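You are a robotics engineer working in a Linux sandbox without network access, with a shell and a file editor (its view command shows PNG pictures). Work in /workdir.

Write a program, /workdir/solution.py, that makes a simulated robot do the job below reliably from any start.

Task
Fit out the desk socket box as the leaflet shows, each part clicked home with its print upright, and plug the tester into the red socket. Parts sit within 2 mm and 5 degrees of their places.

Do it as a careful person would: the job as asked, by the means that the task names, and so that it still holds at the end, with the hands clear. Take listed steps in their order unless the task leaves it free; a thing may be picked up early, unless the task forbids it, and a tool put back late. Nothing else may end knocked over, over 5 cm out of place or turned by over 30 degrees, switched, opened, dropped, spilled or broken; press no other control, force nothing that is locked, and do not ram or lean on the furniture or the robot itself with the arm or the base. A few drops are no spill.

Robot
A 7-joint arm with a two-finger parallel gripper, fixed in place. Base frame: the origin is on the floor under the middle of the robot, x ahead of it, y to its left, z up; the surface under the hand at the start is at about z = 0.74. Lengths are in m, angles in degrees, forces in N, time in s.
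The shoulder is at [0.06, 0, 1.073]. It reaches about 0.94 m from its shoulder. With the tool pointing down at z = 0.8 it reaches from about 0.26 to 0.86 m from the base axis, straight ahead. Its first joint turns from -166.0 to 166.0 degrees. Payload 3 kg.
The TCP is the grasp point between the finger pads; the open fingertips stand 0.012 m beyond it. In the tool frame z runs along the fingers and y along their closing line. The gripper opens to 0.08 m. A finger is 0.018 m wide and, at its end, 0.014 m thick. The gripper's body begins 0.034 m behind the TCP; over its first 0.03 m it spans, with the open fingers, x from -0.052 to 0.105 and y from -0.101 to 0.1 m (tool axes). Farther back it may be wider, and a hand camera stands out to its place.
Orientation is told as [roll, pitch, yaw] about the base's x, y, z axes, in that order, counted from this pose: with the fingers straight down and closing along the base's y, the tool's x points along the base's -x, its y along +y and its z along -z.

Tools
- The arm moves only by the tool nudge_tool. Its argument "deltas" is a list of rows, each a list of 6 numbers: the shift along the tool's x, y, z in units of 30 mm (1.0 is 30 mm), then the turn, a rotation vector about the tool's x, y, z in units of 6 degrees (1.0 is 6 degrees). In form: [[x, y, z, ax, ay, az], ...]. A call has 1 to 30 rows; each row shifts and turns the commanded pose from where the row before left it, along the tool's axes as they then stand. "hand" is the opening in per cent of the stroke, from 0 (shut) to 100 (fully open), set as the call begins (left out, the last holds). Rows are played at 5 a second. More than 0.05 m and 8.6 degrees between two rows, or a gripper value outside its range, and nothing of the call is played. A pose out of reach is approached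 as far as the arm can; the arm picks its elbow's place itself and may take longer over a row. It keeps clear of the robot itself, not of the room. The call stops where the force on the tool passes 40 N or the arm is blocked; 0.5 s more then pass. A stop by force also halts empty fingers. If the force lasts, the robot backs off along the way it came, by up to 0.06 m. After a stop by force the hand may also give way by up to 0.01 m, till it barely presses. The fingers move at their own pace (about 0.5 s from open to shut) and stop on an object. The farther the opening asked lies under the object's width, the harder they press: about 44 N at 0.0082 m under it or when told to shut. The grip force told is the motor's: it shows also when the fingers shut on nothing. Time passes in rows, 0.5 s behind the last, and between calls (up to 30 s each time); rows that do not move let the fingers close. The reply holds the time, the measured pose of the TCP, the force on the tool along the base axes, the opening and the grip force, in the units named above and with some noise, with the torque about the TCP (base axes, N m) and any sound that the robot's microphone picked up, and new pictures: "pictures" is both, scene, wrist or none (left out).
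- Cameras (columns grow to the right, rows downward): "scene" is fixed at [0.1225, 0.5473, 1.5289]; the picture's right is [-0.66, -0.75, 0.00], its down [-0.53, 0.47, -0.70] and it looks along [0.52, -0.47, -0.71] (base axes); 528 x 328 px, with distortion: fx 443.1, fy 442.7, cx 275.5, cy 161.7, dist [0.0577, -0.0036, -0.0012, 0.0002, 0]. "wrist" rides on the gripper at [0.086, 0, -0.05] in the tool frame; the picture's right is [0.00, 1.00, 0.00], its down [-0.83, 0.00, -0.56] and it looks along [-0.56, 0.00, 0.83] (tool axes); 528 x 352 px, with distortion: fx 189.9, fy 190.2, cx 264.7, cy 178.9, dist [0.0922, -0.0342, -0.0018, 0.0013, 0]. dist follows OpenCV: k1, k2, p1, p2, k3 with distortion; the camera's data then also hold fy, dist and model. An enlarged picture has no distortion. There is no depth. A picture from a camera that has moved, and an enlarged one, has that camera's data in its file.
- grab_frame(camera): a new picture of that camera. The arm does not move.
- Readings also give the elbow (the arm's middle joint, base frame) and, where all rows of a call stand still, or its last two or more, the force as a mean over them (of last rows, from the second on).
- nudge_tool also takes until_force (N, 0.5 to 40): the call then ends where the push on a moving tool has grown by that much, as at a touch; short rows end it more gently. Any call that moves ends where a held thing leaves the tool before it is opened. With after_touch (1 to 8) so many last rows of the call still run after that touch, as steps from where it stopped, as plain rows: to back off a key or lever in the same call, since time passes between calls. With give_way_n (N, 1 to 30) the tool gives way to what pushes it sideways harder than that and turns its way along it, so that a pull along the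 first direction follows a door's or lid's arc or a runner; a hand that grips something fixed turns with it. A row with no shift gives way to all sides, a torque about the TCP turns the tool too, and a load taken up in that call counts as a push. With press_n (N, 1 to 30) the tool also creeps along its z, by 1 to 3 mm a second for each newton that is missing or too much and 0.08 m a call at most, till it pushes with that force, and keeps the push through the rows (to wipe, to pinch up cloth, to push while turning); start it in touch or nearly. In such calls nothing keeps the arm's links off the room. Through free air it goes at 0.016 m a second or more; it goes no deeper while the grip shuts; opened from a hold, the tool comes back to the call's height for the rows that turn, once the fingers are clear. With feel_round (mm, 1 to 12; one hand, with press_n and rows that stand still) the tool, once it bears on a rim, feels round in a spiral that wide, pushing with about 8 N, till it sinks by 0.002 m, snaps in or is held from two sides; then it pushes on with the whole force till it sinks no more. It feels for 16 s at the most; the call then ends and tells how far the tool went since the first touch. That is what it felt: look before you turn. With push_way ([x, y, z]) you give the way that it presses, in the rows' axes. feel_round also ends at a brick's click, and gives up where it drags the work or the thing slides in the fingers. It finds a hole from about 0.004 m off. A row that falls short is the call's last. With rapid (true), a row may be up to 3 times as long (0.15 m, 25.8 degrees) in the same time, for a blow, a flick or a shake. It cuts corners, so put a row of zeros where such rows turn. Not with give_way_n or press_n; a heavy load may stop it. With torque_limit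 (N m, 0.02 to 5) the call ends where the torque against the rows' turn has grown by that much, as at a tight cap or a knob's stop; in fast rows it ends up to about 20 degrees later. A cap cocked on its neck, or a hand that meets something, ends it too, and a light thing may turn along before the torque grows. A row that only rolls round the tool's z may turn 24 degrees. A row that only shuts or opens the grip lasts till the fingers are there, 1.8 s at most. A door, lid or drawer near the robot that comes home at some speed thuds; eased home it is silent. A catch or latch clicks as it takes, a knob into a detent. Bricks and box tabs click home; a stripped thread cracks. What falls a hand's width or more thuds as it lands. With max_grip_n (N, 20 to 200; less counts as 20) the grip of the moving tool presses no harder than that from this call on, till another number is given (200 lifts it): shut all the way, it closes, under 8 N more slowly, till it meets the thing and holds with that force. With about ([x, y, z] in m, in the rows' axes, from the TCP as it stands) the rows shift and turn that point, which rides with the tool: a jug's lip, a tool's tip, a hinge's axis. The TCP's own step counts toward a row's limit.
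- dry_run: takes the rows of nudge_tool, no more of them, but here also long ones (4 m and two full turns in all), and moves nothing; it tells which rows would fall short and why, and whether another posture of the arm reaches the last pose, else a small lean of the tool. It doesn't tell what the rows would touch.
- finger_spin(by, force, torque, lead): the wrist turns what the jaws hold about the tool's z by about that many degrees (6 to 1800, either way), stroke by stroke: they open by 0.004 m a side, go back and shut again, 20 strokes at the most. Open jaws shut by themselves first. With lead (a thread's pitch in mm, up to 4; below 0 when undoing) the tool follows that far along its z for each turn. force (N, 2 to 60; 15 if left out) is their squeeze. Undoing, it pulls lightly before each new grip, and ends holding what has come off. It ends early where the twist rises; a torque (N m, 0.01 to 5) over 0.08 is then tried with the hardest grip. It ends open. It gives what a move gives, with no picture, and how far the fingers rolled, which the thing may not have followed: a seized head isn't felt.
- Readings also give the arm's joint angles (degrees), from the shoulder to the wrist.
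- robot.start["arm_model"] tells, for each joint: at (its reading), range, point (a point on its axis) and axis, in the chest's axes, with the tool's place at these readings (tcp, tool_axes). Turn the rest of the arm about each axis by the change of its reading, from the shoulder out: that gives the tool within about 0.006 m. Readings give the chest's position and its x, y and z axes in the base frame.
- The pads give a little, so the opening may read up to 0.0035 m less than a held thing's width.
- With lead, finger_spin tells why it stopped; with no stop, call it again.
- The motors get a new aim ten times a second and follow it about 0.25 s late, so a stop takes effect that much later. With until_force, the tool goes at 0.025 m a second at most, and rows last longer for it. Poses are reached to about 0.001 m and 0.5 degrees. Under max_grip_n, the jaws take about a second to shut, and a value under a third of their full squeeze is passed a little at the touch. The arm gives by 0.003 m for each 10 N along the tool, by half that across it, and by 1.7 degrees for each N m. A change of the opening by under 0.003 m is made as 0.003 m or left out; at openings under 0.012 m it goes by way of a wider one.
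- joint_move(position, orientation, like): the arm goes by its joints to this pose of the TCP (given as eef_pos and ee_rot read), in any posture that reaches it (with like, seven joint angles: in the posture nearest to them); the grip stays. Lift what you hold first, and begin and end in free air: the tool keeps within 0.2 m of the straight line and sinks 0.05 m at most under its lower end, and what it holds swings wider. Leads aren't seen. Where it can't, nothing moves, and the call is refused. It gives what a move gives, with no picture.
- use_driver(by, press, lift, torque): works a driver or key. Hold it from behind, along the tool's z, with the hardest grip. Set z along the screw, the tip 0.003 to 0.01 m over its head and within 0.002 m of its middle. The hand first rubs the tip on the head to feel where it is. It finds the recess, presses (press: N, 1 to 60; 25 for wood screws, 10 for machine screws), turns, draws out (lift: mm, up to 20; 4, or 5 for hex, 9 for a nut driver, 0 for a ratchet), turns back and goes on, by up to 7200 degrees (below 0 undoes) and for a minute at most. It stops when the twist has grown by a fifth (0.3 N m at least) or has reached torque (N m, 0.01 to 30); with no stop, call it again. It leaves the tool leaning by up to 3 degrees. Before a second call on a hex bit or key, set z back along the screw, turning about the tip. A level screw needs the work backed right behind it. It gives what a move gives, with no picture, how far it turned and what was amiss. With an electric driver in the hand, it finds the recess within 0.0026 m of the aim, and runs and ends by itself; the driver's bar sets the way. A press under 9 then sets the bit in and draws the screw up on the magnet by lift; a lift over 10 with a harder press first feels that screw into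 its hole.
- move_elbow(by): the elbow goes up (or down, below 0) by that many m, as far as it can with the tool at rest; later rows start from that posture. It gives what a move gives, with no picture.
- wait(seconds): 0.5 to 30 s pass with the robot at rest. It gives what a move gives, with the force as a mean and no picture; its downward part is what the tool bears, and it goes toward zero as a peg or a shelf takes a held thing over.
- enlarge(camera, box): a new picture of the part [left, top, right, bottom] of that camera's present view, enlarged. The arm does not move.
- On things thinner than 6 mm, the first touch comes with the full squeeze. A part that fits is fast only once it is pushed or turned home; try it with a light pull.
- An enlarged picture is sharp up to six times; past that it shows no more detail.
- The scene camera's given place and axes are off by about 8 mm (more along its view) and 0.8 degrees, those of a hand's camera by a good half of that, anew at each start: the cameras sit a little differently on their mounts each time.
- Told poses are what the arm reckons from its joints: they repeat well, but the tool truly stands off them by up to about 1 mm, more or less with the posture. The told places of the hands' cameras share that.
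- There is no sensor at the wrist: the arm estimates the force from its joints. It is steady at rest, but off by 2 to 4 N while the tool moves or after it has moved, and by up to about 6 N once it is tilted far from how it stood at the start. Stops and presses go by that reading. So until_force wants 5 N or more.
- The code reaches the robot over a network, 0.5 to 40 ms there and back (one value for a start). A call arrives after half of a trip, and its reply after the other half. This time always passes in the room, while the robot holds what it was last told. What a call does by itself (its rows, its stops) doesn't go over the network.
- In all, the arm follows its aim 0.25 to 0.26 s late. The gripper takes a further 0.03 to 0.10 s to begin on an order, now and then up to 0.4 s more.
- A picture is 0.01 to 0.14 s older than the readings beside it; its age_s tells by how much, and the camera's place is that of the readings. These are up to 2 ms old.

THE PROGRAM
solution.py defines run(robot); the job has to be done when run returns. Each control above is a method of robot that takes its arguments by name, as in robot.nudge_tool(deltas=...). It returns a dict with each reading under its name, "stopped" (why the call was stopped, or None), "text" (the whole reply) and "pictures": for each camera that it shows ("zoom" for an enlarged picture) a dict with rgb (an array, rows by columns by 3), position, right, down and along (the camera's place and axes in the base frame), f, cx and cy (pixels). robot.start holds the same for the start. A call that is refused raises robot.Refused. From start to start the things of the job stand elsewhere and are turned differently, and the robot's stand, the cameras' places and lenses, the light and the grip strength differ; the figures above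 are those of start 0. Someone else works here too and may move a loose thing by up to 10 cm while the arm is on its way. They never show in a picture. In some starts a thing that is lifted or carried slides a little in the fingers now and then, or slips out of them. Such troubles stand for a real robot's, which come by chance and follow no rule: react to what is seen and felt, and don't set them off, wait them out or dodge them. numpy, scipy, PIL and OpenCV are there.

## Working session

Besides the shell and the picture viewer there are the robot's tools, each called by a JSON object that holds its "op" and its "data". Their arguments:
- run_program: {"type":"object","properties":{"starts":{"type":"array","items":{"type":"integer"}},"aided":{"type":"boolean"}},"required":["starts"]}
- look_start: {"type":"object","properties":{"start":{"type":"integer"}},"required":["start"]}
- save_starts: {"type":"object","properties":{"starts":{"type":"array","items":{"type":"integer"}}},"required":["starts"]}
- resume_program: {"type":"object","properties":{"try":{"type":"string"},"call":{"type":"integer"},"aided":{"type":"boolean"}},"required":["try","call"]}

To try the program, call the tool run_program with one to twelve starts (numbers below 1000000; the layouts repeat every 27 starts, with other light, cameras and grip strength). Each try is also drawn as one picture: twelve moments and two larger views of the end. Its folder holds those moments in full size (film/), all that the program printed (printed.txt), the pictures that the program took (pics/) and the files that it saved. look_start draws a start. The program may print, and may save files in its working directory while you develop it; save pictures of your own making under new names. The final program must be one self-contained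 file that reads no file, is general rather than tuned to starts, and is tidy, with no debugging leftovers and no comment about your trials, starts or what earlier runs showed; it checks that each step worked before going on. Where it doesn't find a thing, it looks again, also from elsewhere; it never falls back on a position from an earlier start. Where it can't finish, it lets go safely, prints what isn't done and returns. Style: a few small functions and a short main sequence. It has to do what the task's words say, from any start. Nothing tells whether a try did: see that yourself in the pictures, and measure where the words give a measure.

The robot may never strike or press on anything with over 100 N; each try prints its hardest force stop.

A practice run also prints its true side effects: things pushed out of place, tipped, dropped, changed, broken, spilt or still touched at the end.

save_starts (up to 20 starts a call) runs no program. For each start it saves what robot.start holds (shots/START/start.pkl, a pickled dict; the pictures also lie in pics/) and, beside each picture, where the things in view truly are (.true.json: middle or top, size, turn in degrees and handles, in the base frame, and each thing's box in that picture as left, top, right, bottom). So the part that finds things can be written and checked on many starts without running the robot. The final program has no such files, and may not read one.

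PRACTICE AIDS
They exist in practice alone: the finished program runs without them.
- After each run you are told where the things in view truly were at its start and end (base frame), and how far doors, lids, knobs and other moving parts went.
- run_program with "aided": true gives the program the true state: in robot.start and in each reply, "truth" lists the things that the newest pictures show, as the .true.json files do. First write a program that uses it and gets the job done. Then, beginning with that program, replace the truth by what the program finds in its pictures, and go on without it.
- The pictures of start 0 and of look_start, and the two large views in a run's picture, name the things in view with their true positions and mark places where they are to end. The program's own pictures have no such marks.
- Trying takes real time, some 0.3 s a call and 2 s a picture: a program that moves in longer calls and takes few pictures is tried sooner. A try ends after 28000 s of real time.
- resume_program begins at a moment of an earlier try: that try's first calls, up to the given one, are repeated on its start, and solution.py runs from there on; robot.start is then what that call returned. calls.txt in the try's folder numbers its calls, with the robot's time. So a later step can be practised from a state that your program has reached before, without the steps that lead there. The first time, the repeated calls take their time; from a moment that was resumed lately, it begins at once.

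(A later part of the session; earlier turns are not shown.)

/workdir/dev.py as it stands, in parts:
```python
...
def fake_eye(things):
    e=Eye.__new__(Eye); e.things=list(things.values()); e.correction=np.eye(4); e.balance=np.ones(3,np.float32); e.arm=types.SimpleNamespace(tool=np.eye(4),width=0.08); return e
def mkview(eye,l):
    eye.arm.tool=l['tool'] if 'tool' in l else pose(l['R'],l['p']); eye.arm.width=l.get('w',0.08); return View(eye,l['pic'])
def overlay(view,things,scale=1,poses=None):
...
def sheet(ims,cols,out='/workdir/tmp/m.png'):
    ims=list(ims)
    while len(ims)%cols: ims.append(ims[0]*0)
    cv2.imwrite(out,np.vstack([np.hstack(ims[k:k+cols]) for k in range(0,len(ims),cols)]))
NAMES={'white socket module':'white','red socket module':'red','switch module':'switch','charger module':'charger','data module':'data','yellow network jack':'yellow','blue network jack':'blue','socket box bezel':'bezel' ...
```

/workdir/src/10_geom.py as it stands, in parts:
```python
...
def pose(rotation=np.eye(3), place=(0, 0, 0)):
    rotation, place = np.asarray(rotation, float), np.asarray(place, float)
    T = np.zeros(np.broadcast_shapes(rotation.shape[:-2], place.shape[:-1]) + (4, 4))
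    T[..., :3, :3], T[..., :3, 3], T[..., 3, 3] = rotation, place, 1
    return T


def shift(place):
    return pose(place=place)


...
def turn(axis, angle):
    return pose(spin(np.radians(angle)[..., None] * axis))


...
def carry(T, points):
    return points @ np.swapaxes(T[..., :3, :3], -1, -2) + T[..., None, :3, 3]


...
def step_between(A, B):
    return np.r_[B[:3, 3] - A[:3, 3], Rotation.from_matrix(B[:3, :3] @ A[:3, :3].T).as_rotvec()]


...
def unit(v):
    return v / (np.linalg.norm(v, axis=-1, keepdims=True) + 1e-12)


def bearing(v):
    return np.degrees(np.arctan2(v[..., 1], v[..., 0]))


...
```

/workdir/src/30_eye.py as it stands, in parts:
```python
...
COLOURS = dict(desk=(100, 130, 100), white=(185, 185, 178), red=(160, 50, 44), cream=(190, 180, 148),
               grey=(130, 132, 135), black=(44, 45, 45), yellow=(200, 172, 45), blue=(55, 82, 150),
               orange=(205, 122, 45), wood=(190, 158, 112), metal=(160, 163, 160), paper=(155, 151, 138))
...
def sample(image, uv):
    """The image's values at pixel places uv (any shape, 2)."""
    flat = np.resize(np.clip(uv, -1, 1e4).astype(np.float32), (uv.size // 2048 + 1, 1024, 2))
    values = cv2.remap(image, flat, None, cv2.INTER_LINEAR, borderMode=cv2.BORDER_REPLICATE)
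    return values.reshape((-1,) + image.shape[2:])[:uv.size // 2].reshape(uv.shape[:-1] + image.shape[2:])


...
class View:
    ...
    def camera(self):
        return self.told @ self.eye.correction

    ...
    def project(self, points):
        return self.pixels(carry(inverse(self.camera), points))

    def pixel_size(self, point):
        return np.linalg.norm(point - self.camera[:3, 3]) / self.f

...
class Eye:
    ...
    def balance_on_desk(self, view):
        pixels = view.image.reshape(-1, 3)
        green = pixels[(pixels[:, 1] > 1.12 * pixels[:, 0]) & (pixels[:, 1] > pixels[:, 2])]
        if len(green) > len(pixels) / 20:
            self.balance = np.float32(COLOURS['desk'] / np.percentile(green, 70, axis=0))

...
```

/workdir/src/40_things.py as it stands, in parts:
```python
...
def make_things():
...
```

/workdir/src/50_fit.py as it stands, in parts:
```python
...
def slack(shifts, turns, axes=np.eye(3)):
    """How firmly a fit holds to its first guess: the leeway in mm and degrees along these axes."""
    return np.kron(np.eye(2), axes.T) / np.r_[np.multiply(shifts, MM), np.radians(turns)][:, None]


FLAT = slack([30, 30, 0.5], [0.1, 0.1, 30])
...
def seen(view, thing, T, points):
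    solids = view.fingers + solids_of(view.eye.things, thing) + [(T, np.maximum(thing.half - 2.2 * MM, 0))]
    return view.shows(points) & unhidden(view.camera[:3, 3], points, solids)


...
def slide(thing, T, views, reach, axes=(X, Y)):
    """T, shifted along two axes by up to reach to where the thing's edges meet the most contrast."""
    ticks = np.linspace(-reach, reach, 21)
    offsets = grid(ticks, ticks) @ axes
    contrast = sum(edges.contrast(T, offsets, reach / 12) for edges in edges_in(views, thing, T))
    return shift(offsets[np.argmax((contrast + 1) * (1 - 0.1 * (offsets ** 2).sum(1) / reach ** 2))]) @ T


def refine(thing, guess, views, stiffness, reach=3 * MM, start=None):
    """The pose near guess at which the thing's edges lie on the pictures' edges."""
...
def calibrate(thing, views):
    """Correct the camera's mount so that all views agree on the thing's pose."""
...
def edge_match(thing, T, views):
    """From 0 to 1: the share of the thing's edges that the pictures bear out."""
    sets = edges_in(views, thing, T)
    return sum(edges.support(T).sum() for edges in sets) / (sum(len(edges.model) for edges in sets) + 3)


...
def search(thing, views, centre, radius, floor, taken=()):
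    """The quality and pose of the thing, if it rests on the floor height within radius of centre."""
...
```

{"op": "run_program", "data": {"starts": [0,1,2,3,4,5,6,7,8,9,10,11], "aided": true}}

```text
start 0: the program ran to its end; ended at 38 s after 36 calls; force stops 0; side effects: none; picture: runs/009_start0/film.png
truly, at the start (base frame, m): white socket module middle [0.642, 0.388, 0.761], turned 168.0 degrees; red socket module middle [0.472, 0.25, 0.761], turned 83.0 degrees; switch module middle [0.74, 0.266, 0.751], turned 31.0 degrees; charger module middle [0.578, 0.148, 0.751], turned 102.0 degrees; data module middle [0.836, 0.106, 0.761], turned -99.0 degrees; yellow network jack middle [0.548, -0.067, 0.747], turned 144.0 degrees; blue network jack middle [0.488, 0.111, 0.747], turned -164.0 degrees; socket box bezel middle [0.844, 0.3, 0.746], turned 92.0 degrees; socket tester middle [0.731, -0.123, 0.757], turned -131.0 degrees
truly, at the end (base frame, m): white socket module middle [0.642, 0.388, 0.761], turned 168.0 degrees; red socket module middle [0.472, 0.25, 0.761], turned 83.0 degrees; switch module middle [0.74, 0.266, 0.751], turned 31.0 degrees; charger module middle [0.578, 0.148, 0.751], turned 102.0 degrees; data module middle [0.836, 0.106, 0.761], turned -99.0 degrees; yellow network jack middle [0.548, -0.067, 0.747], turned 144.0 degrees; blue network jack middle [0.488, 0.111, 0.747], turned -164.0 degrees; socket box bezel middle [0.844, 0.3, 0.746], turned 92.0 degrees; socket tester middle [0.731, -0.123, 0.757], turned -131.0 degrees; leaflet middle [0.994, 0.194, 0.873], turned -89.0 degrees
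[0.6641 0.1457 0.7587] -90.17333834809894 [ 1.1713 -2.3982  1.0998 -4.5684 -4.1958 15.1299]

start 1: the program ran to its end; ended at 43 s after 36 calls; force stops 0; side effects: none; picture: runs/009_start1/film.png
truly, at the start (base frame, m): white socket module middle [0.796, 0.47, 0.761], turned -17.0 degrees; red socket module middle [0.584, 0.38, 0.761], turned 132.0 degrees; switch module middle [0.7, 0.362, 0.751], turned -131.0 degrees; charger module middle [0.5, 0.25, 0.751], turned 5.0 degrees; data module middle [0.421, -0.01, 0.761], turned 105.0 degrees; yellow network jack middle [0.468, -0.106, 0.747], turned 41.0 degrees; blue network jack middle [0.607, -0.123, 0.747], turned 143.0 degrees; socket box bezel middle [0.823, 0.219, 0.746], turned 87.0 degrees; socket tester middle [0.695, -0.106, 0.757], turned 130.0 degrees
truly, at the end (base frame, m): red socket module middle [0.584, 0.38, 0.761], turned 132.0 degrees; charger module middle [0.5, 0.25, 0.751], turned 5.0 degrees; data module middle [0.421, -0.01, 0.761], turned 105.0 degrees; yellow network jack middle [0.468, -0.106, 0.747], turned 41.0 degrees; blue network jack middle [0.607, -0.123, 0.747], turned 143.0 degrees; socket box bezel middle [0.823, 0.219, 0.746], turned 87.0 degrees; socket tester middle [0.695, -0.106, 0.757], turned 130.0 degrees
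[0.6656 0.1449 0.7581] -90.1127413208612 [ 0.669  -1.3918  9.0774 -6.8496 -4.4802 -1.3502]

start 2: the program ran to its end; ended at 43 s after 36 calls; force stops 0; side effects: none; picture: runs/009_start2/film.png
truly, at the start (base frame, m): white socket module middle [0.87, 0.31, 0.761], turned 172.0 degrees; red socket module middle [0.536, 0.191, 0.761], turned -126.0 degrees; switch module middle [0.507, 0.285, 0.751], turned -9.0 degrees; charger module middle [0.397, 0.267, 0.751], turned -25.0 degrees; data module middle [0.5, 0.06, 0.761], turned -145.0 degrees; yellow network jack middle [0.605, -0.132, 0.747], turned -127.0 degrees; blue network jack middle [0.716, -0.257, 0.747], turned 15.0 degrees; socket box bezel middle [0.758, 0.249, 0.746], turned -95.0 degrees; socket tester middle [0.788, -0.209, 0.757], turned 0.0 degrees
truly, at the end (base frame, m): white socket module middle [0.87, 0.31, 0.761], turned 172.0 degrees; red socket module middle [0.536, 0.191, 0.761], turned -126.0 degrees; switch module middle [0.507, 0.285, 0.751], turned -9.0 degrees; charger module middle [0.397, 0.267, 0.751], turned -25.0 degrees; data module middle [0.5, 0.06, 0.761], turned -145.0 degrees; yellow network jack middle [0.605, -0.132, 0.747], turned -127.0 degrees; blue network jack middle [0.716, -0.257, 0.747], turned 15.0 degrees; socket box bezel middle [0.758, 0.249, 0.746], turned -95.0 degrees; socket tester middle [0.788, -0.209, 0.757], turned 0.0 degrees; leaflet middle [1.01, 0.058, 0.873], turned -91.0 degrees
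[0.6644 0.0454 0.759 ] -89.48193987723764 [-3.2246  1.3725  4.2075 -2.1732  1.0836 -5.3819]

start 3: the program crashed; ended at 4 s after 3 calls; force stops 0; side effects: none; picture: runs/009_start3/film.png
truly, at the start (base frame, m): white socket module middle [0.463, 0.441, 0.761], turned 51.0 degrees; red socket module middle [0.368, 0.62, 0.761], turned 113.0 degrees; switch module middle [0.4, 0.498, 0.751], turned 177.0 degrees; charger module middle [0.656, 0.546, 0.751], turned -34.0 degrees; data module middle [0.632, 0.307, 0.761], turned 70.0 degrees; yellow network jack middle [0.667, 0.629, 0.747], turned 68.0 degrees; blue network jack middle [0.721, 0.321, 0.747], turned 24.0 degrees; socket box bezel middle [0.501, 0.723, 0.746], turned 144.0 degrees; socket tester middle [0.505, 0.372, 0.757], turned -105.0 degrees
truly, at the end (base frame, m): white socket module middle [0.463, 0.441, 0.761], turned 51.0 degrees; red socket module middle [0.368, 0.62, 0.761], turned 113.0 degrees; switch module middle [0.4, 0.498, 0.751], turned 177.0 degrees; charger module middle [0.656, 0.546, 0.751], turned -34.0 degrees; data module middle [0.632, 0.307, 0.761], turned 70.0 degrees; yellow network jack middle [0.667, 0.629, 0.747], turned 68.0 degrees; blue network jack middle [0.721, 0.321, 0.747], turned 24.0 degrees; socket box bezel middle [0.501, 0.723, 0.746], turned 144.0 degrees; socket tester middle [0.505, 0.372, 0.757], turned -105.0 degrees
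Traceback (most recent call last):
  File "solution.py", line 1084, in run
    find_box(cell); measure_box(cell)
                    ~~~~~~~~~~~^^^^^^
  File "solution.py", line 1066, in measure_box
    go_to_any(cell, tools, (abs(yaws) + abs(tilts)) / 10)
    ~~~~~~~~~^^^^^^^^^^^^^^^^^^^^^^^^^^^^^^^^^^^^^^^^^^^^
  File "solution.py", line 1030, in go_to_any
    raise Setback('no viewpoint is in reach')
<run_path>.Setback: no viewpoint is in reach

start 4: the program crashed; ended at 4 s after 3 calls; force stops 0; side effects: none; picture: runs/009_start4/film.png
truly, at the start (base frame, m): white socket module middle [0.247, 0.456, 0.761], turned 13.0 degrees; red socket module middle [0.187, 0.673, 0.761], turned -29.0 degrees; switch module middle [0.358, 0.531, 0.751], turned 141.0 degrees; charger module middle [0.474, 0.63, 0.751], turned 136.0 degrees; data module middle [0.495, 0.186, 0.761], turned -38.0 degrees; yellow network jack middle [0.592, 0.427, 0.747], turned 138.0 degrees; blue network jack middle [0.473, 0.448, 0.747], turned -56.0 degrees; socket box bezel middle [0.313, 0.81, 0.746], turned -21.0 degrees; socket tester middle [0.39, 0.393, 0.757], turned -175.0 degrees
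truly, at the end (base frame, m): white socket module middle [0.247, 0.456, 0.761], turned 13.0 degrees; red socket module middle [0.187, 0.673, 0.761], turned -29.0 degrees; switch module middle [0.358, 0.531, 0.751], turned 141.0 degrees; charger module middle [0.474, 0.63, 0.751], turned 136.0 degrees; data module middle [0.495, 0.186, 0.761], turned -38.0 degrees; yellow network jack middle [0.592, 0.427, 0.747], turned 138.0 degrees; blue network jack middle [0.473, 0.448, 0.747], turned -56.0 degrees; socket box bezel middle [0.313, 0.81, 0.746], turned -21.0 degrees; socket tester middle [0.39, 0.393, 0.757], turned -175.0 degrees
Traceback (most recent call last):
  File "solution.py", line 1084, in run
    find_box(cell); measure_box(cell)
                    ~~~~~~~~~~~^^^^^^
  File "solution.py", line 1066, in measure_box
    go_to_any(cell, tools, (abs(yaws) + abs(tilts)) / 10)
    ~~~~~~~~~^^^^^^^^^^^^^^^^^^^^^^^^^^^^^^^^^^^^^^^^^^^^
  File "solution.py", line 1030, in go_to_any
    raise Setback('no viewpoint is in reach')
<run_path>.Setback: no viewpoint is in reach

start 5: the program crashed; ended at 4 s after 3 calls; force stops 0; side effects: none; picture: runs/009_start5/film.png
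truly, at the start (base frame, m): white socket module middle [0.477, 0.341, 0.761], turned -177.0 degrees; red socket module middle [0.353, 0.733, 0.761], turned -78.0 degrees; switch module middle [0.702, 0.461, 0.751], turned -63.0 degrees; charger module middle [0.242, 0.615, 0.751], turned -115.0 degrees; data module middle [0.761, 0.268, 0.761], turned -167.0 degrees; yellow network jack middle [0.609, 0.546, 0.747], turned -17.0 degrees; blue network jack middle [0.734, 0.358, 0.747], turned -10.0 degrees; socket box bezel middle [0.451, 0.591, 0.746], turned -112.0 degrees; socket tester middle [0.574, 0.263, 0.757], turned 3.0 degrees
truly, at the end (base frame, m): white socket module middle [0.477, 0.341, 0.761], turned -177.0 degrees; red socket module middle [0.353, 0.733, 0.761], turned -78.0 degrees; switch module middle [0.702, 0.461, 0.751], turned -63.0 degrees; charger module middle [0.242, 0.615, 0.751], turned -115.0 degrees; data module middle [0.761, 0.268, 0.761], turned -167.0 degrees; yellow network jack middle [0.609, 0.546, 0.747], turned -17.0 degrees; blue network jack middle [0.734, 0.358, 0.747], turned -10.0 degrees; socket box bezel middle [0.451, 0.591, 0.746], turned -112.0 degrees; socket tester middle [0.574, 0.263, 0.757], turned 3.0 degrees
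Traceback (most recent call last):
  File "solution.py", line 1084, in run
    find_box(cell); measure_box(cell)
                    ~~~~~~~~~~~^^^^^^
  File "solution.py", line 1066, in measure_box
    go_to_any(cell, tools, (abs(yaws) + abs(tilts)) / 10)
    ~~~~~~~~~^^^^^^^^^^^^^^^^^^^^^^^^^^^^^^^^^^^^^^^^^^^^
  File "solution.py", line 1030, in go_to_any
    raise Setback('no viewpoint is in reach')
<run_path>.Setback: no viewpoint is in reach

start 6: the program crashed; ended at 4 s after 3 calls; force stops 0; side effects: none; picture: runs/009_start6/film.png
truly, at the start (base frame, m): white socket module middle [0.12, 0.834, 0.761], turned 40.0 degrees; red socket module middle [0.048, 0.738, 0.761], turned 177.0 degrees; switch module middle [0.241, 0.734, 0.751], turned 95.0 degrees; charger module middle [0.289, 0.567, 0.751], turned -178.0 degrees; data module middle [0.562, 0.46, 0.761], turned -95.0 degrees; yellow network jack middle [0.242, 0.814, 0.747], turned -24.0 degrees; blue network jack middle [0.504, 0.574, 0.747], turned 22.0 degrees; socket box bezel middle [-0.094, 0.598, 0.746], turned -164.0 degrees; socket tester middle [0.307, 0.487, 0.757], turned 133.0 degrees
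truly, at the end (base frame, m): white socket module middle [0.12, 0.834, 0.761], turned 40.0 degrees; red socket module middle [0.048, 0.738, 0.761], turned 177.0 degrees; switch module middle [0.241, 0.734, 0.751], turned 95.0 degrees; charger module middle [0.289, 0.567, 0.751], turned -178.0 degrees; data module middle [0.562, 0.46, 0.761], turned -95.0 degrees; yellow network jack middle [0.242, 0.814, 0.747], turned -24.0 degrees; blue network jack middle [0.504, 0.574, 0.747], turned 22.0 degrees; socket box bezel middle [-0.094, 0.598, 0.746], turned -164.0 degrees; socket tester middle [0.307, 0.487, 0.757], turned 133.0 degrees
Traceback (most recent call last):
  File "solution.py", line 1084, in run
    find_box(cell); measure_box(cell)
                    ~~~~~~~~~~~^^^^^^
  File "solution.py", line 1066, in measure_box
    go_to_any(cell, tools, (abs(yaws) + abs(tilts)) / 10)
    ~~~~~~~~~^^^^^^^^^^^^^^^^^^^^^^^^^^^^^^^^^^^^^^^^^^^^
  File "solution.py", line 1030, in go_to_any
    raise Setback('no viewpoint is in reach')
<run_path>.Setback: no viewpoint is in reach

start 7: the program ran to its end; ended at 38 s after 36 calls; force stops 0; side effects: none; picture: runs/009_start7/film.png
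truly, at the start (base frame, m): white socket module middle [0.427, 0.415, 0.761], turned 55.0 degrees; red socket module middle [0.664, 0.32, 0.761], turned 29.0 degrees; switch module middle [0.562, 0.267, 0.751], turned -179.0 degrees; charger module middle [0.728, 0.418, 0.751], turned -165.0 degrees; data module middle [0.678, -0.36, 0.761], turned -32.0 degrees; yellow network jack middle [0.643, -0.116, 0.747], turned -176.0 degrees; blue network jack middle [0.818, 0.01, 0.747], turned -115.0 degrees; socket box bezel middle [0.752, 0.22, 0.746], turned -86.0 degrees; socket tester middle [0.528, 0.093, 0.757], turned 154.0 degrees
truly, at the end (base frame, m): white socket module middle [0.427, 0.415, 0.761], turned 55.0 degrees; red socket module middle [0.664, 0.32, 0.761], turned 29.0 degrees; switch module middle [0.562, 0.267, 0.751], turned -179.0 degrees; charger module middle [0.728, 0.418, 0.751], turned -165.0 degrees; data module middle [0.678, -0.36, 0.761], turned -32.0 degrees; yellow network jack middle [0.643, -0.116, 0.747], turned -176.0 degrees; blue network jack middle [0.818, 0.01, 0.747], turned -115.0 degrees; socket box bezel middle [0.752, 0.22, 0.746], turned -86.0 degrees; socket tester middle [0.528, 0.093, 0.757], turned 154.0 degrees
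[0.6659 0.0957 0.7603] -89.71423840453467 [ 3.2482  3.4176  0.7878 -3.2493 -0.0526 -2.8035]

start 8: the program ran to its end; ended at 43 s after 36 calls; force stops 0; side effects: none; picture: runs/009_start8/film.png
truly, at the start (base frame, m): white socket module middle [0.501, 0.273, 0.761], turned -152.0 degrees; red socket module middle [0.596, 0.438, 0.761], turned 168.0 degrees; switch module middle [0.628, 0.284, 0.751], turned 26.0 degrees; charger module middle [0.734, 0.177, 0.751], turned -12.0 degrees; data module middle [0.635, -0.116, 0.761], turned -125.0 degrees; yellow network jack middle [0.478, -0.098, 0.747], turned 36.0 degrees; blue network jack middle [0.826, 0.184, 0.747], turned 144.0 degrees; socket box bezel middle [0.479, 0.095, 0.746], turned 147.0 degrees; socket tester middle [0.742, -0.149, 0.757], turned 154.0 degrees
truly, at the end (base frame, m): white socket module middle [0.501, 0.273, 0.761], turned -152.0 degrees; red socket module middle [0.596, 0.438, 0.761], turned 168.0 degrees; switch module middle [0.628, 0.284, 0.751], turned 26.0 degrees; charger module middle [0.734, 0.177, 0.751], turned -12.0 degrees; data module middle [0.635, -0.116, 0.761], turned -125.0 degrees; yellow network jack middle [0.478, -0.098, 0.747], turned 36.0 degrees; socket box bezel middle [0.479, 0.095, 0.746], turned 147.0 degrees; socket tester middle [0.742, -0.149, 0.757], turned 154.0 degrees; leaflet middle [0.991, 0.165, 0.873], turned -94.0 degrees
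[0.6661 0.0952 0.7597] -88.71654469637359 [-2.8791 -0.9672  2.9386  3.9237 12.2484 -8.6416]

start 9: the program crashed; ended at 33 s after 31 calls; force stops 0; side effects: none; picture: runs/009_start9/film.png
truly, at the start (base frame, m): white socket module middle [0.185, 0.559, 0.761], turned 153.0 degrees; red socket module middle [0.027, 0.551, 0.761], turned -163.0 degrees; switch module middle [0.021, 0.795, 0.751], turned 81.0 degrees; charger module middle [0.039, 0.469, 0.751], turned -100.0 degrees; data module middle [0.264, 0.658, 0.761], turned 134.0 degrees; yellow network jack middle [0.173, 0.449, 0.747], turned -12.0 degrees; blue network jack middle [0.306, 0.444, 0.747], turned -120.0 degrees; socket box bezel middle [-0.15, 0.679, 0.746], turned -98.0 degrees; socket tester middle [0.27, 0.844, 0.764], turned 50.0 degrees
truly, at the end (base frame, m): white socket module middle [0.185, 0.559, 0.761], turned 153.0 degrees; red socket module middle [0.027, 0.551, 0.761], turned -163.0 degrees; switch module middle [0.021, 0.795, 0.751], turned 81.0 degrees; data module middle [0.264, 0.658, 0.761], turned 134.0 degrees; yellow network jack middle [0.173, 0.449, 0.747], turned -12.0 degrees; blue network jack middle [0.306, 0.444, 0.747], turned -120.0 degrees; socket box bezel middle [-0.15, 0.679, 0.746], turned -98.0 degrees; socket tester middle [0.27, 0.844, 0.764], turned 50.0 degrees
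[0.0544 0.6667 0.7593] -0.20941983713870557 [ -1.1398  -0.0167   2.4706 -10.1792  -2.9765   6.8766]
Traceback (most recent call last):
  File "solution.py", line 1094, in run
    rng = np.random.default_rng(int(c[0]*1000))
  File "numpy/random/_generator.pyx", line 5082, in numpy.random._generator.default_rng
  File "numpy/random/_pcg64.pyx", line 123, in numpy.random._pcg64.PCG64.__init__
  File "numpy/random/bit_generator.pyx", line 535, in numpy.random.bit_generator.BitGenerator.__init__
  File "numpy/random/bit_generator.pyx", line 315, in numpy.random.bit_generator.SeedSequence.__init__
  File "numpy/random/bit_generator.pyx", line 389, in numpy.random.bit_generator.SeedSequence.get_assembled_entropy
  File "numpy/random/bit_generator.pyx", line 140, in numpy.random.bit_generator._coerce_to_uint32_array
  File "numpy/random/bit_generator.pyx", line 70, in numpy.random.bit_generator._int_to_uint32_array
ValueError: expected non-negative integer

start 10: the program ran to its end; ended at 45 s after 36 calls; force stops 0; side effects: none; picture: runs/009_start10/film.png
truly, at the start (base frame, m): white socket module middle [0.287, 0.846, 0.761], turned 112.0 degrees; red socket module middle [0.39, 0.37, 0.761], turned -145.0 degrees; switch module middle [0.516, 0.342, 0.751], turned -1.0 degrees; charger module middle [0.252, 0.539, 0.751], turned 31.0 degrees; data module middle [0.602, 0.573, 0.761], turned 50.0 degrees; yellow network jack middle [0.486, 0.228, 0.747], turned -73.0 degrees; blue network jack middle [0.645, 0.362, 0.747], turned -94.0 degrees; socket box bezel middle [0.415, 0.699, 0.746], turned -42.0 degrees; socket tester middle [0.585, 0.176, 0.757], turned 52.0 degrees
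truly, at the end (base frame, m): white socket module middle [0.287, 0.846, 0.761], turned 112.0 degrees; red socket module middle [0.39, 0.37, 0.761], turned -145.0 degrees; switch module middle [0.516, 0.342, 0.751], turned -1.0 degrees; charger module middle [0.252, 0.539, 0.751], turned 31.0 degrees; data module middle [0.602, 0.573, 0.761], turned 50.0 degrees; yellow network jack middle [0.486, 0.228, 0.747], turned -73.0 degrees; blue network jack middle [0.645, 0.362, 0.747], turned -94.0 degrees; socket box bezel middle [0.415, 0.699, 0.746], turned -42.0 degrees; socket tester middle [0.585, 0.176, 0.757], turned 52.0 degrees
[0.5094 0.5009 0.7596] -45.06797905679072 [-0.8015  0.559   0.7138  3.349  -5.6179 -1.6362]

start 11: the program crashed; ended at 4 s after 3 calls; force stops 0; side effects: none; picture: runs/009_start11/film.png
truly, at the start (base frame, m): white socket module middle [0.097, 0.712, 0.761], turned 103.0 degrees; red socket module middle [0.269, 0.486, 0.761], turned -49.0 degrees; switch module middle [0.535, 0.695, 0.751], turned 148.0 degrees; charger module middle [0.272, 0.606, 0.751], turned 86.0 degrees; data module middle [0.393, 0.498, 0.761], turned 113.0 degrees; yellow network jack middle [0.433, 0.685, 0.747], turned -119.0 degrees; blue network jack middle [0.327, 0.541, 0.747], turned 161.0 degrees; socket box bezel middle [0.307, 0.81, 0.746], turned -33.0 degrees; socket tester middle [0.535, 0.532, 0.757], turned 120.0 degrees
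truly, at the end (base frame, m): white socket module middle [0.097, 0.712, 0.761], turned 103.0 degrees; red socket module middle [0.269, 0.486, 0.761], turned -49.0 degrees; switch module middle [0.535, 0.695, 0.751], turned 148.0 degrees; charger module middle [0.272, 0.606, 0.751], turned 86.0 degrees; data module middle [0.393, 0.498, 0.761], turned 113.0 degrees; yellow network jack middle [0.433, 0.685, 0.747], turned -119.0 degrees; blue network jack middle [0.327, 0.541, 0.747], turned 161.0 degrees; socket box bezel middle [0.307, 0.81, 0.746], turned -33.0 degrees; socket tester middle [0.535, 0.532, 0.757], turned 120.0 degrees
Traceback (most recent call last):
  File "solution.py", line 1084, in run
    find_box(cell); measure_box(cell)
                    ~~~~~~~~~~~^^^^^^
  File "solution.py", line 1066, in measure_box
    go_to_any(cell, tools, (abs(yaws) + abs(tilts)) / 10)
    ~~~~~~~~~^^^^^^^^^^^^^^^^^^^^^^^^^^^^^^^^^^^^^^^^^^^^
  File "solution.py", line 1030, in go_to_any
    raise Setback('no viewpoint is in reach')
<run_path>.Setback: no viewpoint is in reach
```

```bash
cd /workdir && cat > t2.py <<'E'
from dev import *
import sys
ims=[]
for s in [0,1,2,7,8,9,10]:
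    L=pickle.load(open(f'runs/009_start{s}/log.pkl','rb'))
    th=make_things(); eye=fake_eye(th); V=[mkview(eye,l) for l in L]; eye.balance_on_desk(V[0]); box=th['box']
    C=V[0].camera; c=C[:3,3]+C[:3,2]*0.5
    q,T=search(box,[V[0]],c,0.35,0.74); q2,box.pose=search(box,[V[1]],T[:3,3],0.02,0.74)
    for k in range(3,7): calibrate(box,V[2:k])
    calibrate(box,V[2:6])
    print(s,round(q,2),round(q2,2),box.pose[:3,3]*1000,round(bearing(box.pose[:3,0]),2),step_between(np.eye(4),eye.correction)*1000)
    for v in V[1:6]:
        a=refine(box,slide(box,box.pose,[v],0.008),[v],slack([30,30,10],[3,3,5])); d=step_between(box.pose,a)
        print('    ',d[:3]*1000,np.degrees(d[3:]),round(edge_match(box,box.pose,[v]),2),round(edge_match(box,a,[v]),2))
    if s in (0,1,8): ims+=[overlay(v,[box]) for v in V[2:6]]
sheet(ims,3)
E
python3 t2.py
```

```text
0 0.92 0.92 [664.097 145.722 758.7  ] -90.17 [ 1.168 -2.395  1.099 -4.56  -4.175 15.099]
     [ 0.426  0.004 -2.344] [ 0.207 -0.631  0.047] 0.78 0.93
     [-0.038  0.131 -0.003] [-0.076  0.156  0.069] 0.96 0.97
     [-0.158 -0.064 -0.071] [ 0.04   0.323 -0.028] 0.94 0.94
     [0.001 0.024 0.034] [-0.094  0.048 -0.044] 0.97 0.97
     [ 0.095 -0.19   0.101] [-0.001 -0.204 -0.054] 0.96 0.96
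1 0.76 0.71 [665.553 144.883 758.118] -90.12 [ 0.671 -1.376  9.078 -6.788 -4.506 -1.303]
     [-0.64  -1.026 -0.456] [-0.476 -0.127 -0.054] 0.51 0.92
     [0.013 0.086 0.267] [-0.127  0.044  0.033] 0.96 0.96
     [ 0.028  0.036 -0.143] [-0.007 -0.536 -0.04 ] 0.93 0.94
     [ 0.073  0.019 -0.127] [ 0.021  0.109 -0.004] 0.95 0.95
     [ 0.012 -0.369 -0.287] [-0.039 -0.158 -0.054] 0.91 0.94
2 0.87 0.8 [664.4    45.369 759.045] -89.48 [-3.222  1.374  4.209 -2.163  1.075 -5.389]
     [ 2.213 -0.362 -1.415] [-0.612 -2.102 -0.024] 0.58 0.92
     [ 0.046 -0.106  0.578] [0.118 0.411 0.014] 0.94 0.96
     [-0.115  0.015 -0.189] [-0.126  0.069 -0.028] 0.95 0.96
     [ 0.148  0.18  -0.119] [-0.137 -0.186 -0.044] 0.95 0.96
     [ 0.119 -0.589  0.303] [ 0.08  -0.501 -0.052] 0.92 0.95
7 0.94 0.92 [665.946  95.714 760.335] -89.72 [ 3.256  3.437  0.793 -3.172 -0.106 -2.756]
     [ 0.673  0.364 -0.22 ] [-0.17  -0.124 -0.009] 0.63 0.9
     [ 0.004  0.015 -0.252] [-0.031  0.019  0.006] 0.97 0.97
     [0.138 0.009 0.178] [-0.066 -0.655 -0.023] 0.94 0.95
     [-0.035  0.029  0.136] [ 0.001 -0.01   0.001] 0.95 0.95
     [ 0.065 -0.177  0.203] [ 0.007 -0.167 -0.022] 0.96 0.95
8 0.72 0.87 [666.073  95.177 759.663] -88.72 [-2.877 -0.966  2.939  3.932 12.239 -8.655]
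     [ 1.729  2.676 -1.272] [-0.044  0.144 -0.058] 0.23 0.92
     [ 0.088 -0.241  0.003] [ 0.329 -0.04  -0.011] 0.95 0.97
     [-0.055  0.18  -0.549] [-0.111 -0.014  0.   ] 0.94 0.96
     [0.013 0.162 0.126] [-0.101 -0.049 -0.012] 0.95 0.96
     [-0.147 -0.341 -0.009] [ 0.205  0.146 -0.053] 0.93 0.96
9 0.94 0.93 [ 54.437 666.685 759.33 ] -0.21 [ -1.142  -0.027   2.47  -10.222  -2.968   6.882]
     [-0.194 -0.145 -0.756] [ 0.046 -0.222 -0.008] 0.89 0.94
     [-0.037  0.08   0.002] [ 0.046 -0.005  0.048] 0.96 0.96
     [-0.168 -0.003 -0.276] [ 0.322 -0.129 -0.054] 0.94 0.96
     [0.063 0.046 0.111] [0.062 0.051 0.007] 0.97 0.97
     [ 0.288 -0.16  -0.309] [-0.171 -0.113  0.007] 0.93 0.94
10 0.93 0.95 [509.422 500.948 759.617] -45.07 [-0.8    0.553  0.713  3.32  -5.633 -1.608]
     [ 1.118  0.163 -0.593] [-0.312 -0.097 -0.006] 0.54 0.95
     [ 0.03   0.066 -0.05 ] [ 0.016 -0.014  0.036] 0.96 0.97
     [-0.144 -0.048 -0.077] [-0.182 -0.056 -0.065] 0.95 0.96
     [-0.015  0.077  0.085] [ 0.018 -0.105 -0.03 ] 0.96 0.97
     [ 0.156 -0.193 -0.403] [ 0.113 -0.043  0.014] 0.93 0.96
```

View /workdir/tmp/m.png

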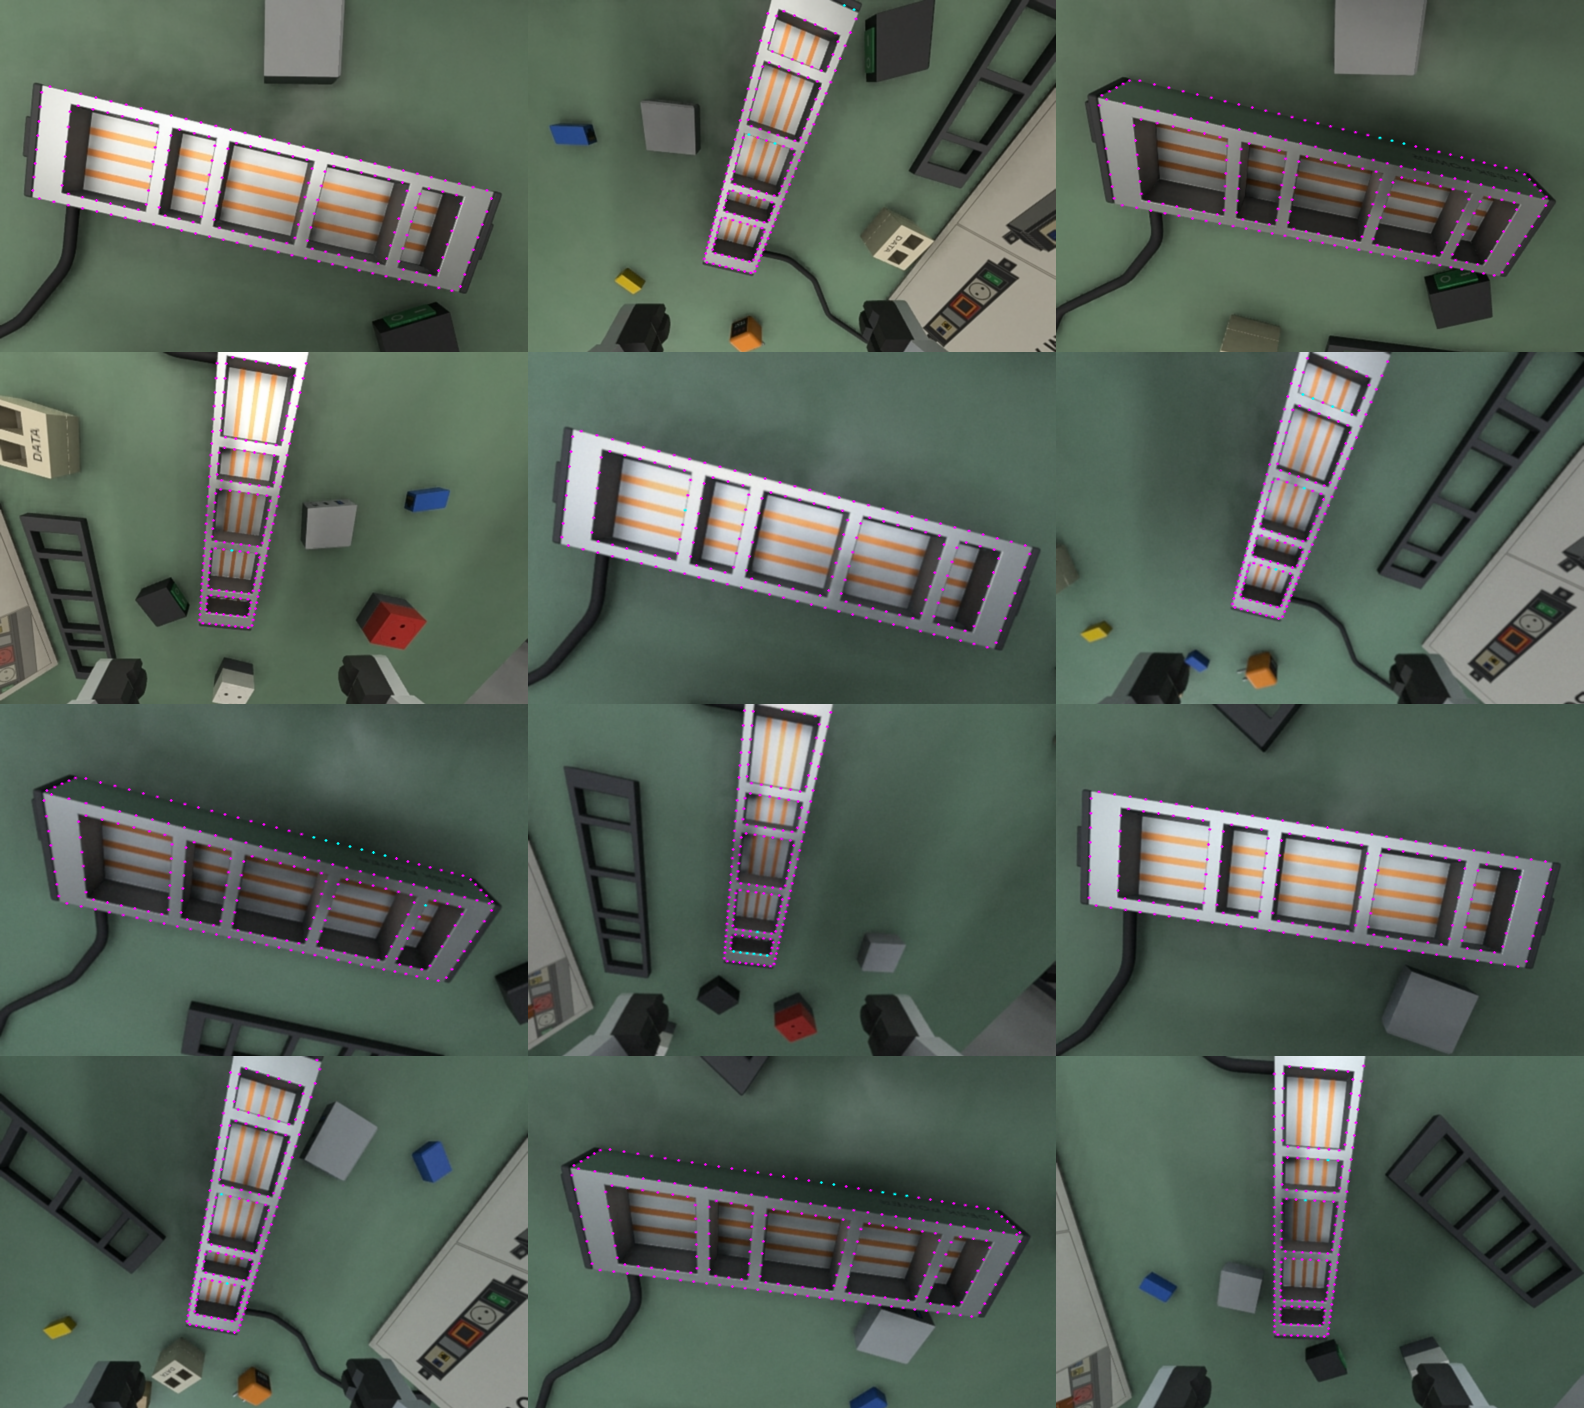

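```bash
cd /workdir && cat >> dev.py <<'E'
def truth_pose(th,t):
    n=NAMES[t['name']]; T=shift(t['centre'])@turn(Z,t['yaw'])
    if t['tilt']>45: T=T@(turn(X,90)@shift([0,0,0.0095]) if n=='tester' else turn(Y,-90))
    if n=='switch': T=T@shift([0,0,-0.001])
    return n,T
def load(run,s,far=True):
    L=pickle.load(open(f'/workdir/runs/{run}_start{s}/log.pkl','rb'))
    th=make_things(); eye=fake_eye(th); V=[mkview(eye,l) for l in L]; eye.balance_on_desk(V[0]); box=th['box']
    C=V[0].camera; c=C[:3,3]+C[:3,2]*0.5
    q,T=search(box,[V[0]],c,0.35,0.74); q2,box.pose=search(box,[V[1]],T[:3,3],0.02,0.74)
    for k in range(3,7): calibrate(box,V[1:k])
    calibrate(box,V[1:6])
    return L,th,eye,V
E
cat > t3.py <<'E'
from dev import *
import collections
D=collections.defaultdict(list)
for s in [0,1,2,7,8,9,10]:
    L,th,eye,V=load('009',s); box=th['box']
    print(s,box.pose[:3,3]*1000,round(bearing(box.pose[:3,0]),2),step_between(np.eye(4),eye.correction)*1000,eye.balance)
    for l in L:
        for t in l['truth']:
            if t['name'] in NAMES: n,T=truth_pose(th,t); th[n].pose=T
    q,th['block'].pose=search(th['block'],V[6:9],box.pose[:3,3],0.42,0.74)
    errs=[]
    for l,v in zip(L,V):
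        if l['tag'] in NAMES:
            t=th[NAMES[l['tag']]]; T=refine(t,slide(t,t.pose,[v],0.004),[v],FLAT); errs.append((T[:3,3]-t.pose[:3,3])*1000)
    print('   err rms',np.sqrt((np.array(errs)**2).mean(0)),'mean',np.mean(errs,0))
    for v in V:
        for n,t in th.items():
            if t.pose is None: continue
            for nor,pts,col in t.faces:
                nw=t.pose[:3,:3]@nor; P=carry(t.pose,pts); ray=unit(v.camera[:3,3]-P[0])
                if nw@ray<0.3: continue
                ok=seen(v,t,t.pose,P)&(abs(pts)<t.half*0.75+abs(nor)).all(1) if not t.long else seen(v,t,t.pose,P)
                for c in np.unique(col,axis=0):
                    m=ok&(col==c).all(1)
                    if m.sum()>8 and (v.pixel_size(P[0])<0.0006 or (c==COLOURS[t.colour]).all()): D[n,tuple(c.astype(int).tolist()),'top' if nw[2]>0.5 else 'side'].append(np.median(sample(v.image,v.project(P[m])),0)*eye.balance)
for k in sorted(D):
    a=np.array(D[k]); b=a.sum(1); ch=a/b[:,None]*300
    print(k,len(a),'med',np.median(a,0).round(),'bright',np.percentile(b/3,[3,50,97]).round(),'chroma r',np.percentile(ch[:,0],[3,50,97]).round(),'b',np.percentile(ch[:,2],[3,50,97]).round())
E
python3 t3.py
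```

```text
0 [664.124 145.777 758.685] -90.16 [ 0.547 -2.147  1.09  -3.545 -1.605 15.95 ] [0.942 1.02  0.962]
   err rms [1.115 0.878 0.344] mean [-1.042  0.764 -0.245]
1 [665.565 144.934 758.084] -89.89 [ 0.27  -1.95   8.955 -9.254 -1.828 -4.519] [1.133 1.184 1.029]
   err rms [0.676 0.59  0.761] mean [ 0.617 -0.264 -0.622]
2 [664.402  45.401 759.146] -89.68 [-3.524  2.386  4.278  2.014  1.528 -1.431] [1.019 0.997 0.86 ]
   err rms [0.772 0.341 0.323] mean [-0.656  0.13  -0.007]
7 [665.963  95.691 760.414] -89.7 [ 3.482  4.081  0.83  -0.535 -0.973 -3.465] [0.838 0.922 0.884]
   err rms [1.246 0.613 0.713] mean [1.212 0.379 0.574]
8 [666.053  95.091 759.769] -89.49 [-1.041  0.123  2.961  8.449  1.673  1.637] [1.23  1.277 1.126]
   err rms [1.042 0.446 0.488] mean [0.992 0.096 0.35 ]
9 [ 54.438 666.689 759.273] -0.23 [ -0.863  -0.286   2.437 -11.204  -4.176   6.743] [1.143 1.171 1.024]
   err rms [0.432 1.706 0.151] mean [-0.289  1.669 -0.007]
10 [509.383 500.954 759.684] -44.94 [-1.285  1.267  0.762  6.274 -3.177 -2.824] [1.037 1.044 0.951]
   err rms [0.555 1.081 0.385] mean [ 0.342 -1.037  0.199]
('bezel', (44, 45, 45), 'side') 39 med [27. 32. 28.] bright [17. 29. 45.] chroma r [86. 91. 94.] b [92. 95. 99.]
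('bezel', (44, 45, 45), 'top') 69 med [54. 60. 55.] bright [46. 57. 68.] chroma r [94. 96. 98.] b [95. 97. 98.]
('block', (22, 20, 18), 'top') 2 med [35. 28. 15.] bright [22. 26. 30.] chroma r [132. 136. 139.] b [52. 56. 59.]
('block', (190, 158, 112), 'side') 23 med [59. 58. 36.] bright [43. 51. 61.] chroma r [111. 116. 118.] b [68. 69. 76.]
('block', (190, 158, 112), 'top') 30 med [173. 158. 112.] bright [114. 148. 164.] chroma r [116. 117. 118.] b [74. 75. 77.]
('blue', (55, 82, 150), 'side') 44 med [20. 38. 55.] bright [21. 36. 61.] chroma r [40. 52. 74.] b [118. 145. 160.]
('blue', (55, 82, 150), 'top') 48 med [ 60.  92. 143.] bright [ 76.  97. 119.] chroma r [48. 62. 73.] b [131. 144. 159.]
('box', (160, 163, 160), 'side') 5 med [36. 50. 38.] bright [18. 42. 61.] chroma r [86. 87. 93.] b [92. 92. 97.]
('box', (160, 163, 160), 'top') 72 med [162. 176. 158.] bright [105. 165. 223.] chroma r [96. 98. 99.] b [95. 96. 97.]
('charger', (130, 132, 135), 'side') 28 med [59. 70. 61.] bright [38. 64. 87.] chroma r [91. 94. 95.] b [94. 96. 99.]
('charger', (130, 132, 135), 'top') 50 med [129. 140. 128.] bright [102. 132. 158.] chroma r [97. 97. 98.] b [96. 97. 97.]
('data', (70, 62, 45), 'top') 7 med [52. 53. 38.] bright [30. 48. 65.] chroma r [108. 111. 113.] b [75. 79. 81.]
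('data', (120, 114, 95), 'top') 7 med [137. 141. 114.] bright [110. 131. 172.] chroma r [104. 105. 106.] b [86. 87. 88.]
('data', (190, 180, 148), 'side') 49 med [82. 92. 68.] bright [60. 81. 99.] chroma r [ 99. 102. 103.] b [83. 84. 85.]
('data', (190, 180, 148), 'top') 47 med [183. 189. 151.] bright [131. 173. 204.] chroma r [104. 105. 106.] b [86. 87. 88.]
('red', (22, 20, 18), 'top') 7 med [39. 16. 14.] bright [13. 21. 34.] chroma r [125. 177. 212.] b [41. 55. 84.]
('red', (70, 72, 76), 'side') 1 med [16. 20. 18.] bright [18. 18. 18.] chroma r [90. 90. 90.] b [98. 98. 98.]
('red', (160, 50, 44), 'side') 22 med [73. 32. 24.] bright [25. 42. 55.] chroma r [145. 176. 192.] b [45. 52. 67.]
('red', (160, 50, 44), 'top') 44 med [136.  52.  44.] bright [ 55.  76. 116.] chroma r [139. 173. 191.] b [49. 58. 75.]
('switch', (35, 115, 60), 'side') 3 med [29. 50. 31.] bright [23. 37. 48.] chroma r [62. 72. 78.] b [82. 83. 85.]
('switch', (44, 45, 45), 'side') 49 med [18. 27. 20.] bright [13. 21. 46.] chroma r [62. 83. 93.] b [ 84.  93. 100.]
('switch', (44, 45, 45), 'top') 60 med [45. 49. 45.] bright [33. 46. 62.] chroma r [95. 97. 98.] b [96. 97. 99.]
('switch', (190, 200, 190), 'side') 3 med [22. 48. 28.] bright [26. 33. 50.] chroma r [66. 68. 77.] b [83. 84. 85.]
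('tester', (205, 122, 45), 'side') 32 med [82. 56. 19.] bright [39. 52. 62.] chroma r [142. 157. 162.] b [31. 35. 50.]
('tester', (205, 122, 45), 'top') 38 med [198. 130.  53.] bright [ 86. 128. 143.] chroma r [145. 156. 164.] b [33. 42. 53.]
('white', (22, 20, 18), 'top') 7 med [38. 40. 34.] bright [24. 37. 51.] chroma r [ 97. 100. 102.] b [90. 92. 94.]
('white', (70, 72, 76), 'side') 2 med [41. 49. 44.] bright [32. 45. 58.] chroma r [89. 90. 92.] b [98. 99. 99.]
('white', (185, 185, 178), 'side') 40 med [107. 120. 100.] bright [ 64. 110. 137.] chroma r [ 96.  98. 100.] b [89. 92. 93.]
('white', (185, 185, 178), 'top') 38 med [172. 184. 159.] bright [129. 172. 217.] chroma r [100. 101. 101.] b [92. 93. 93.]
('yellow', (200, 172, 45), 'side') 26 med [62. 65. 18.] bright [35. 49. 58.] chroma r [108. 127. 141.] b [19. 37. 70.]
('yellow', (200, 172, 45), 'top') 38 med [190. 177.  53.] bright [103. 143. 161.] chroma r [127. 135. 148.] b [17. 39. 53.]
```

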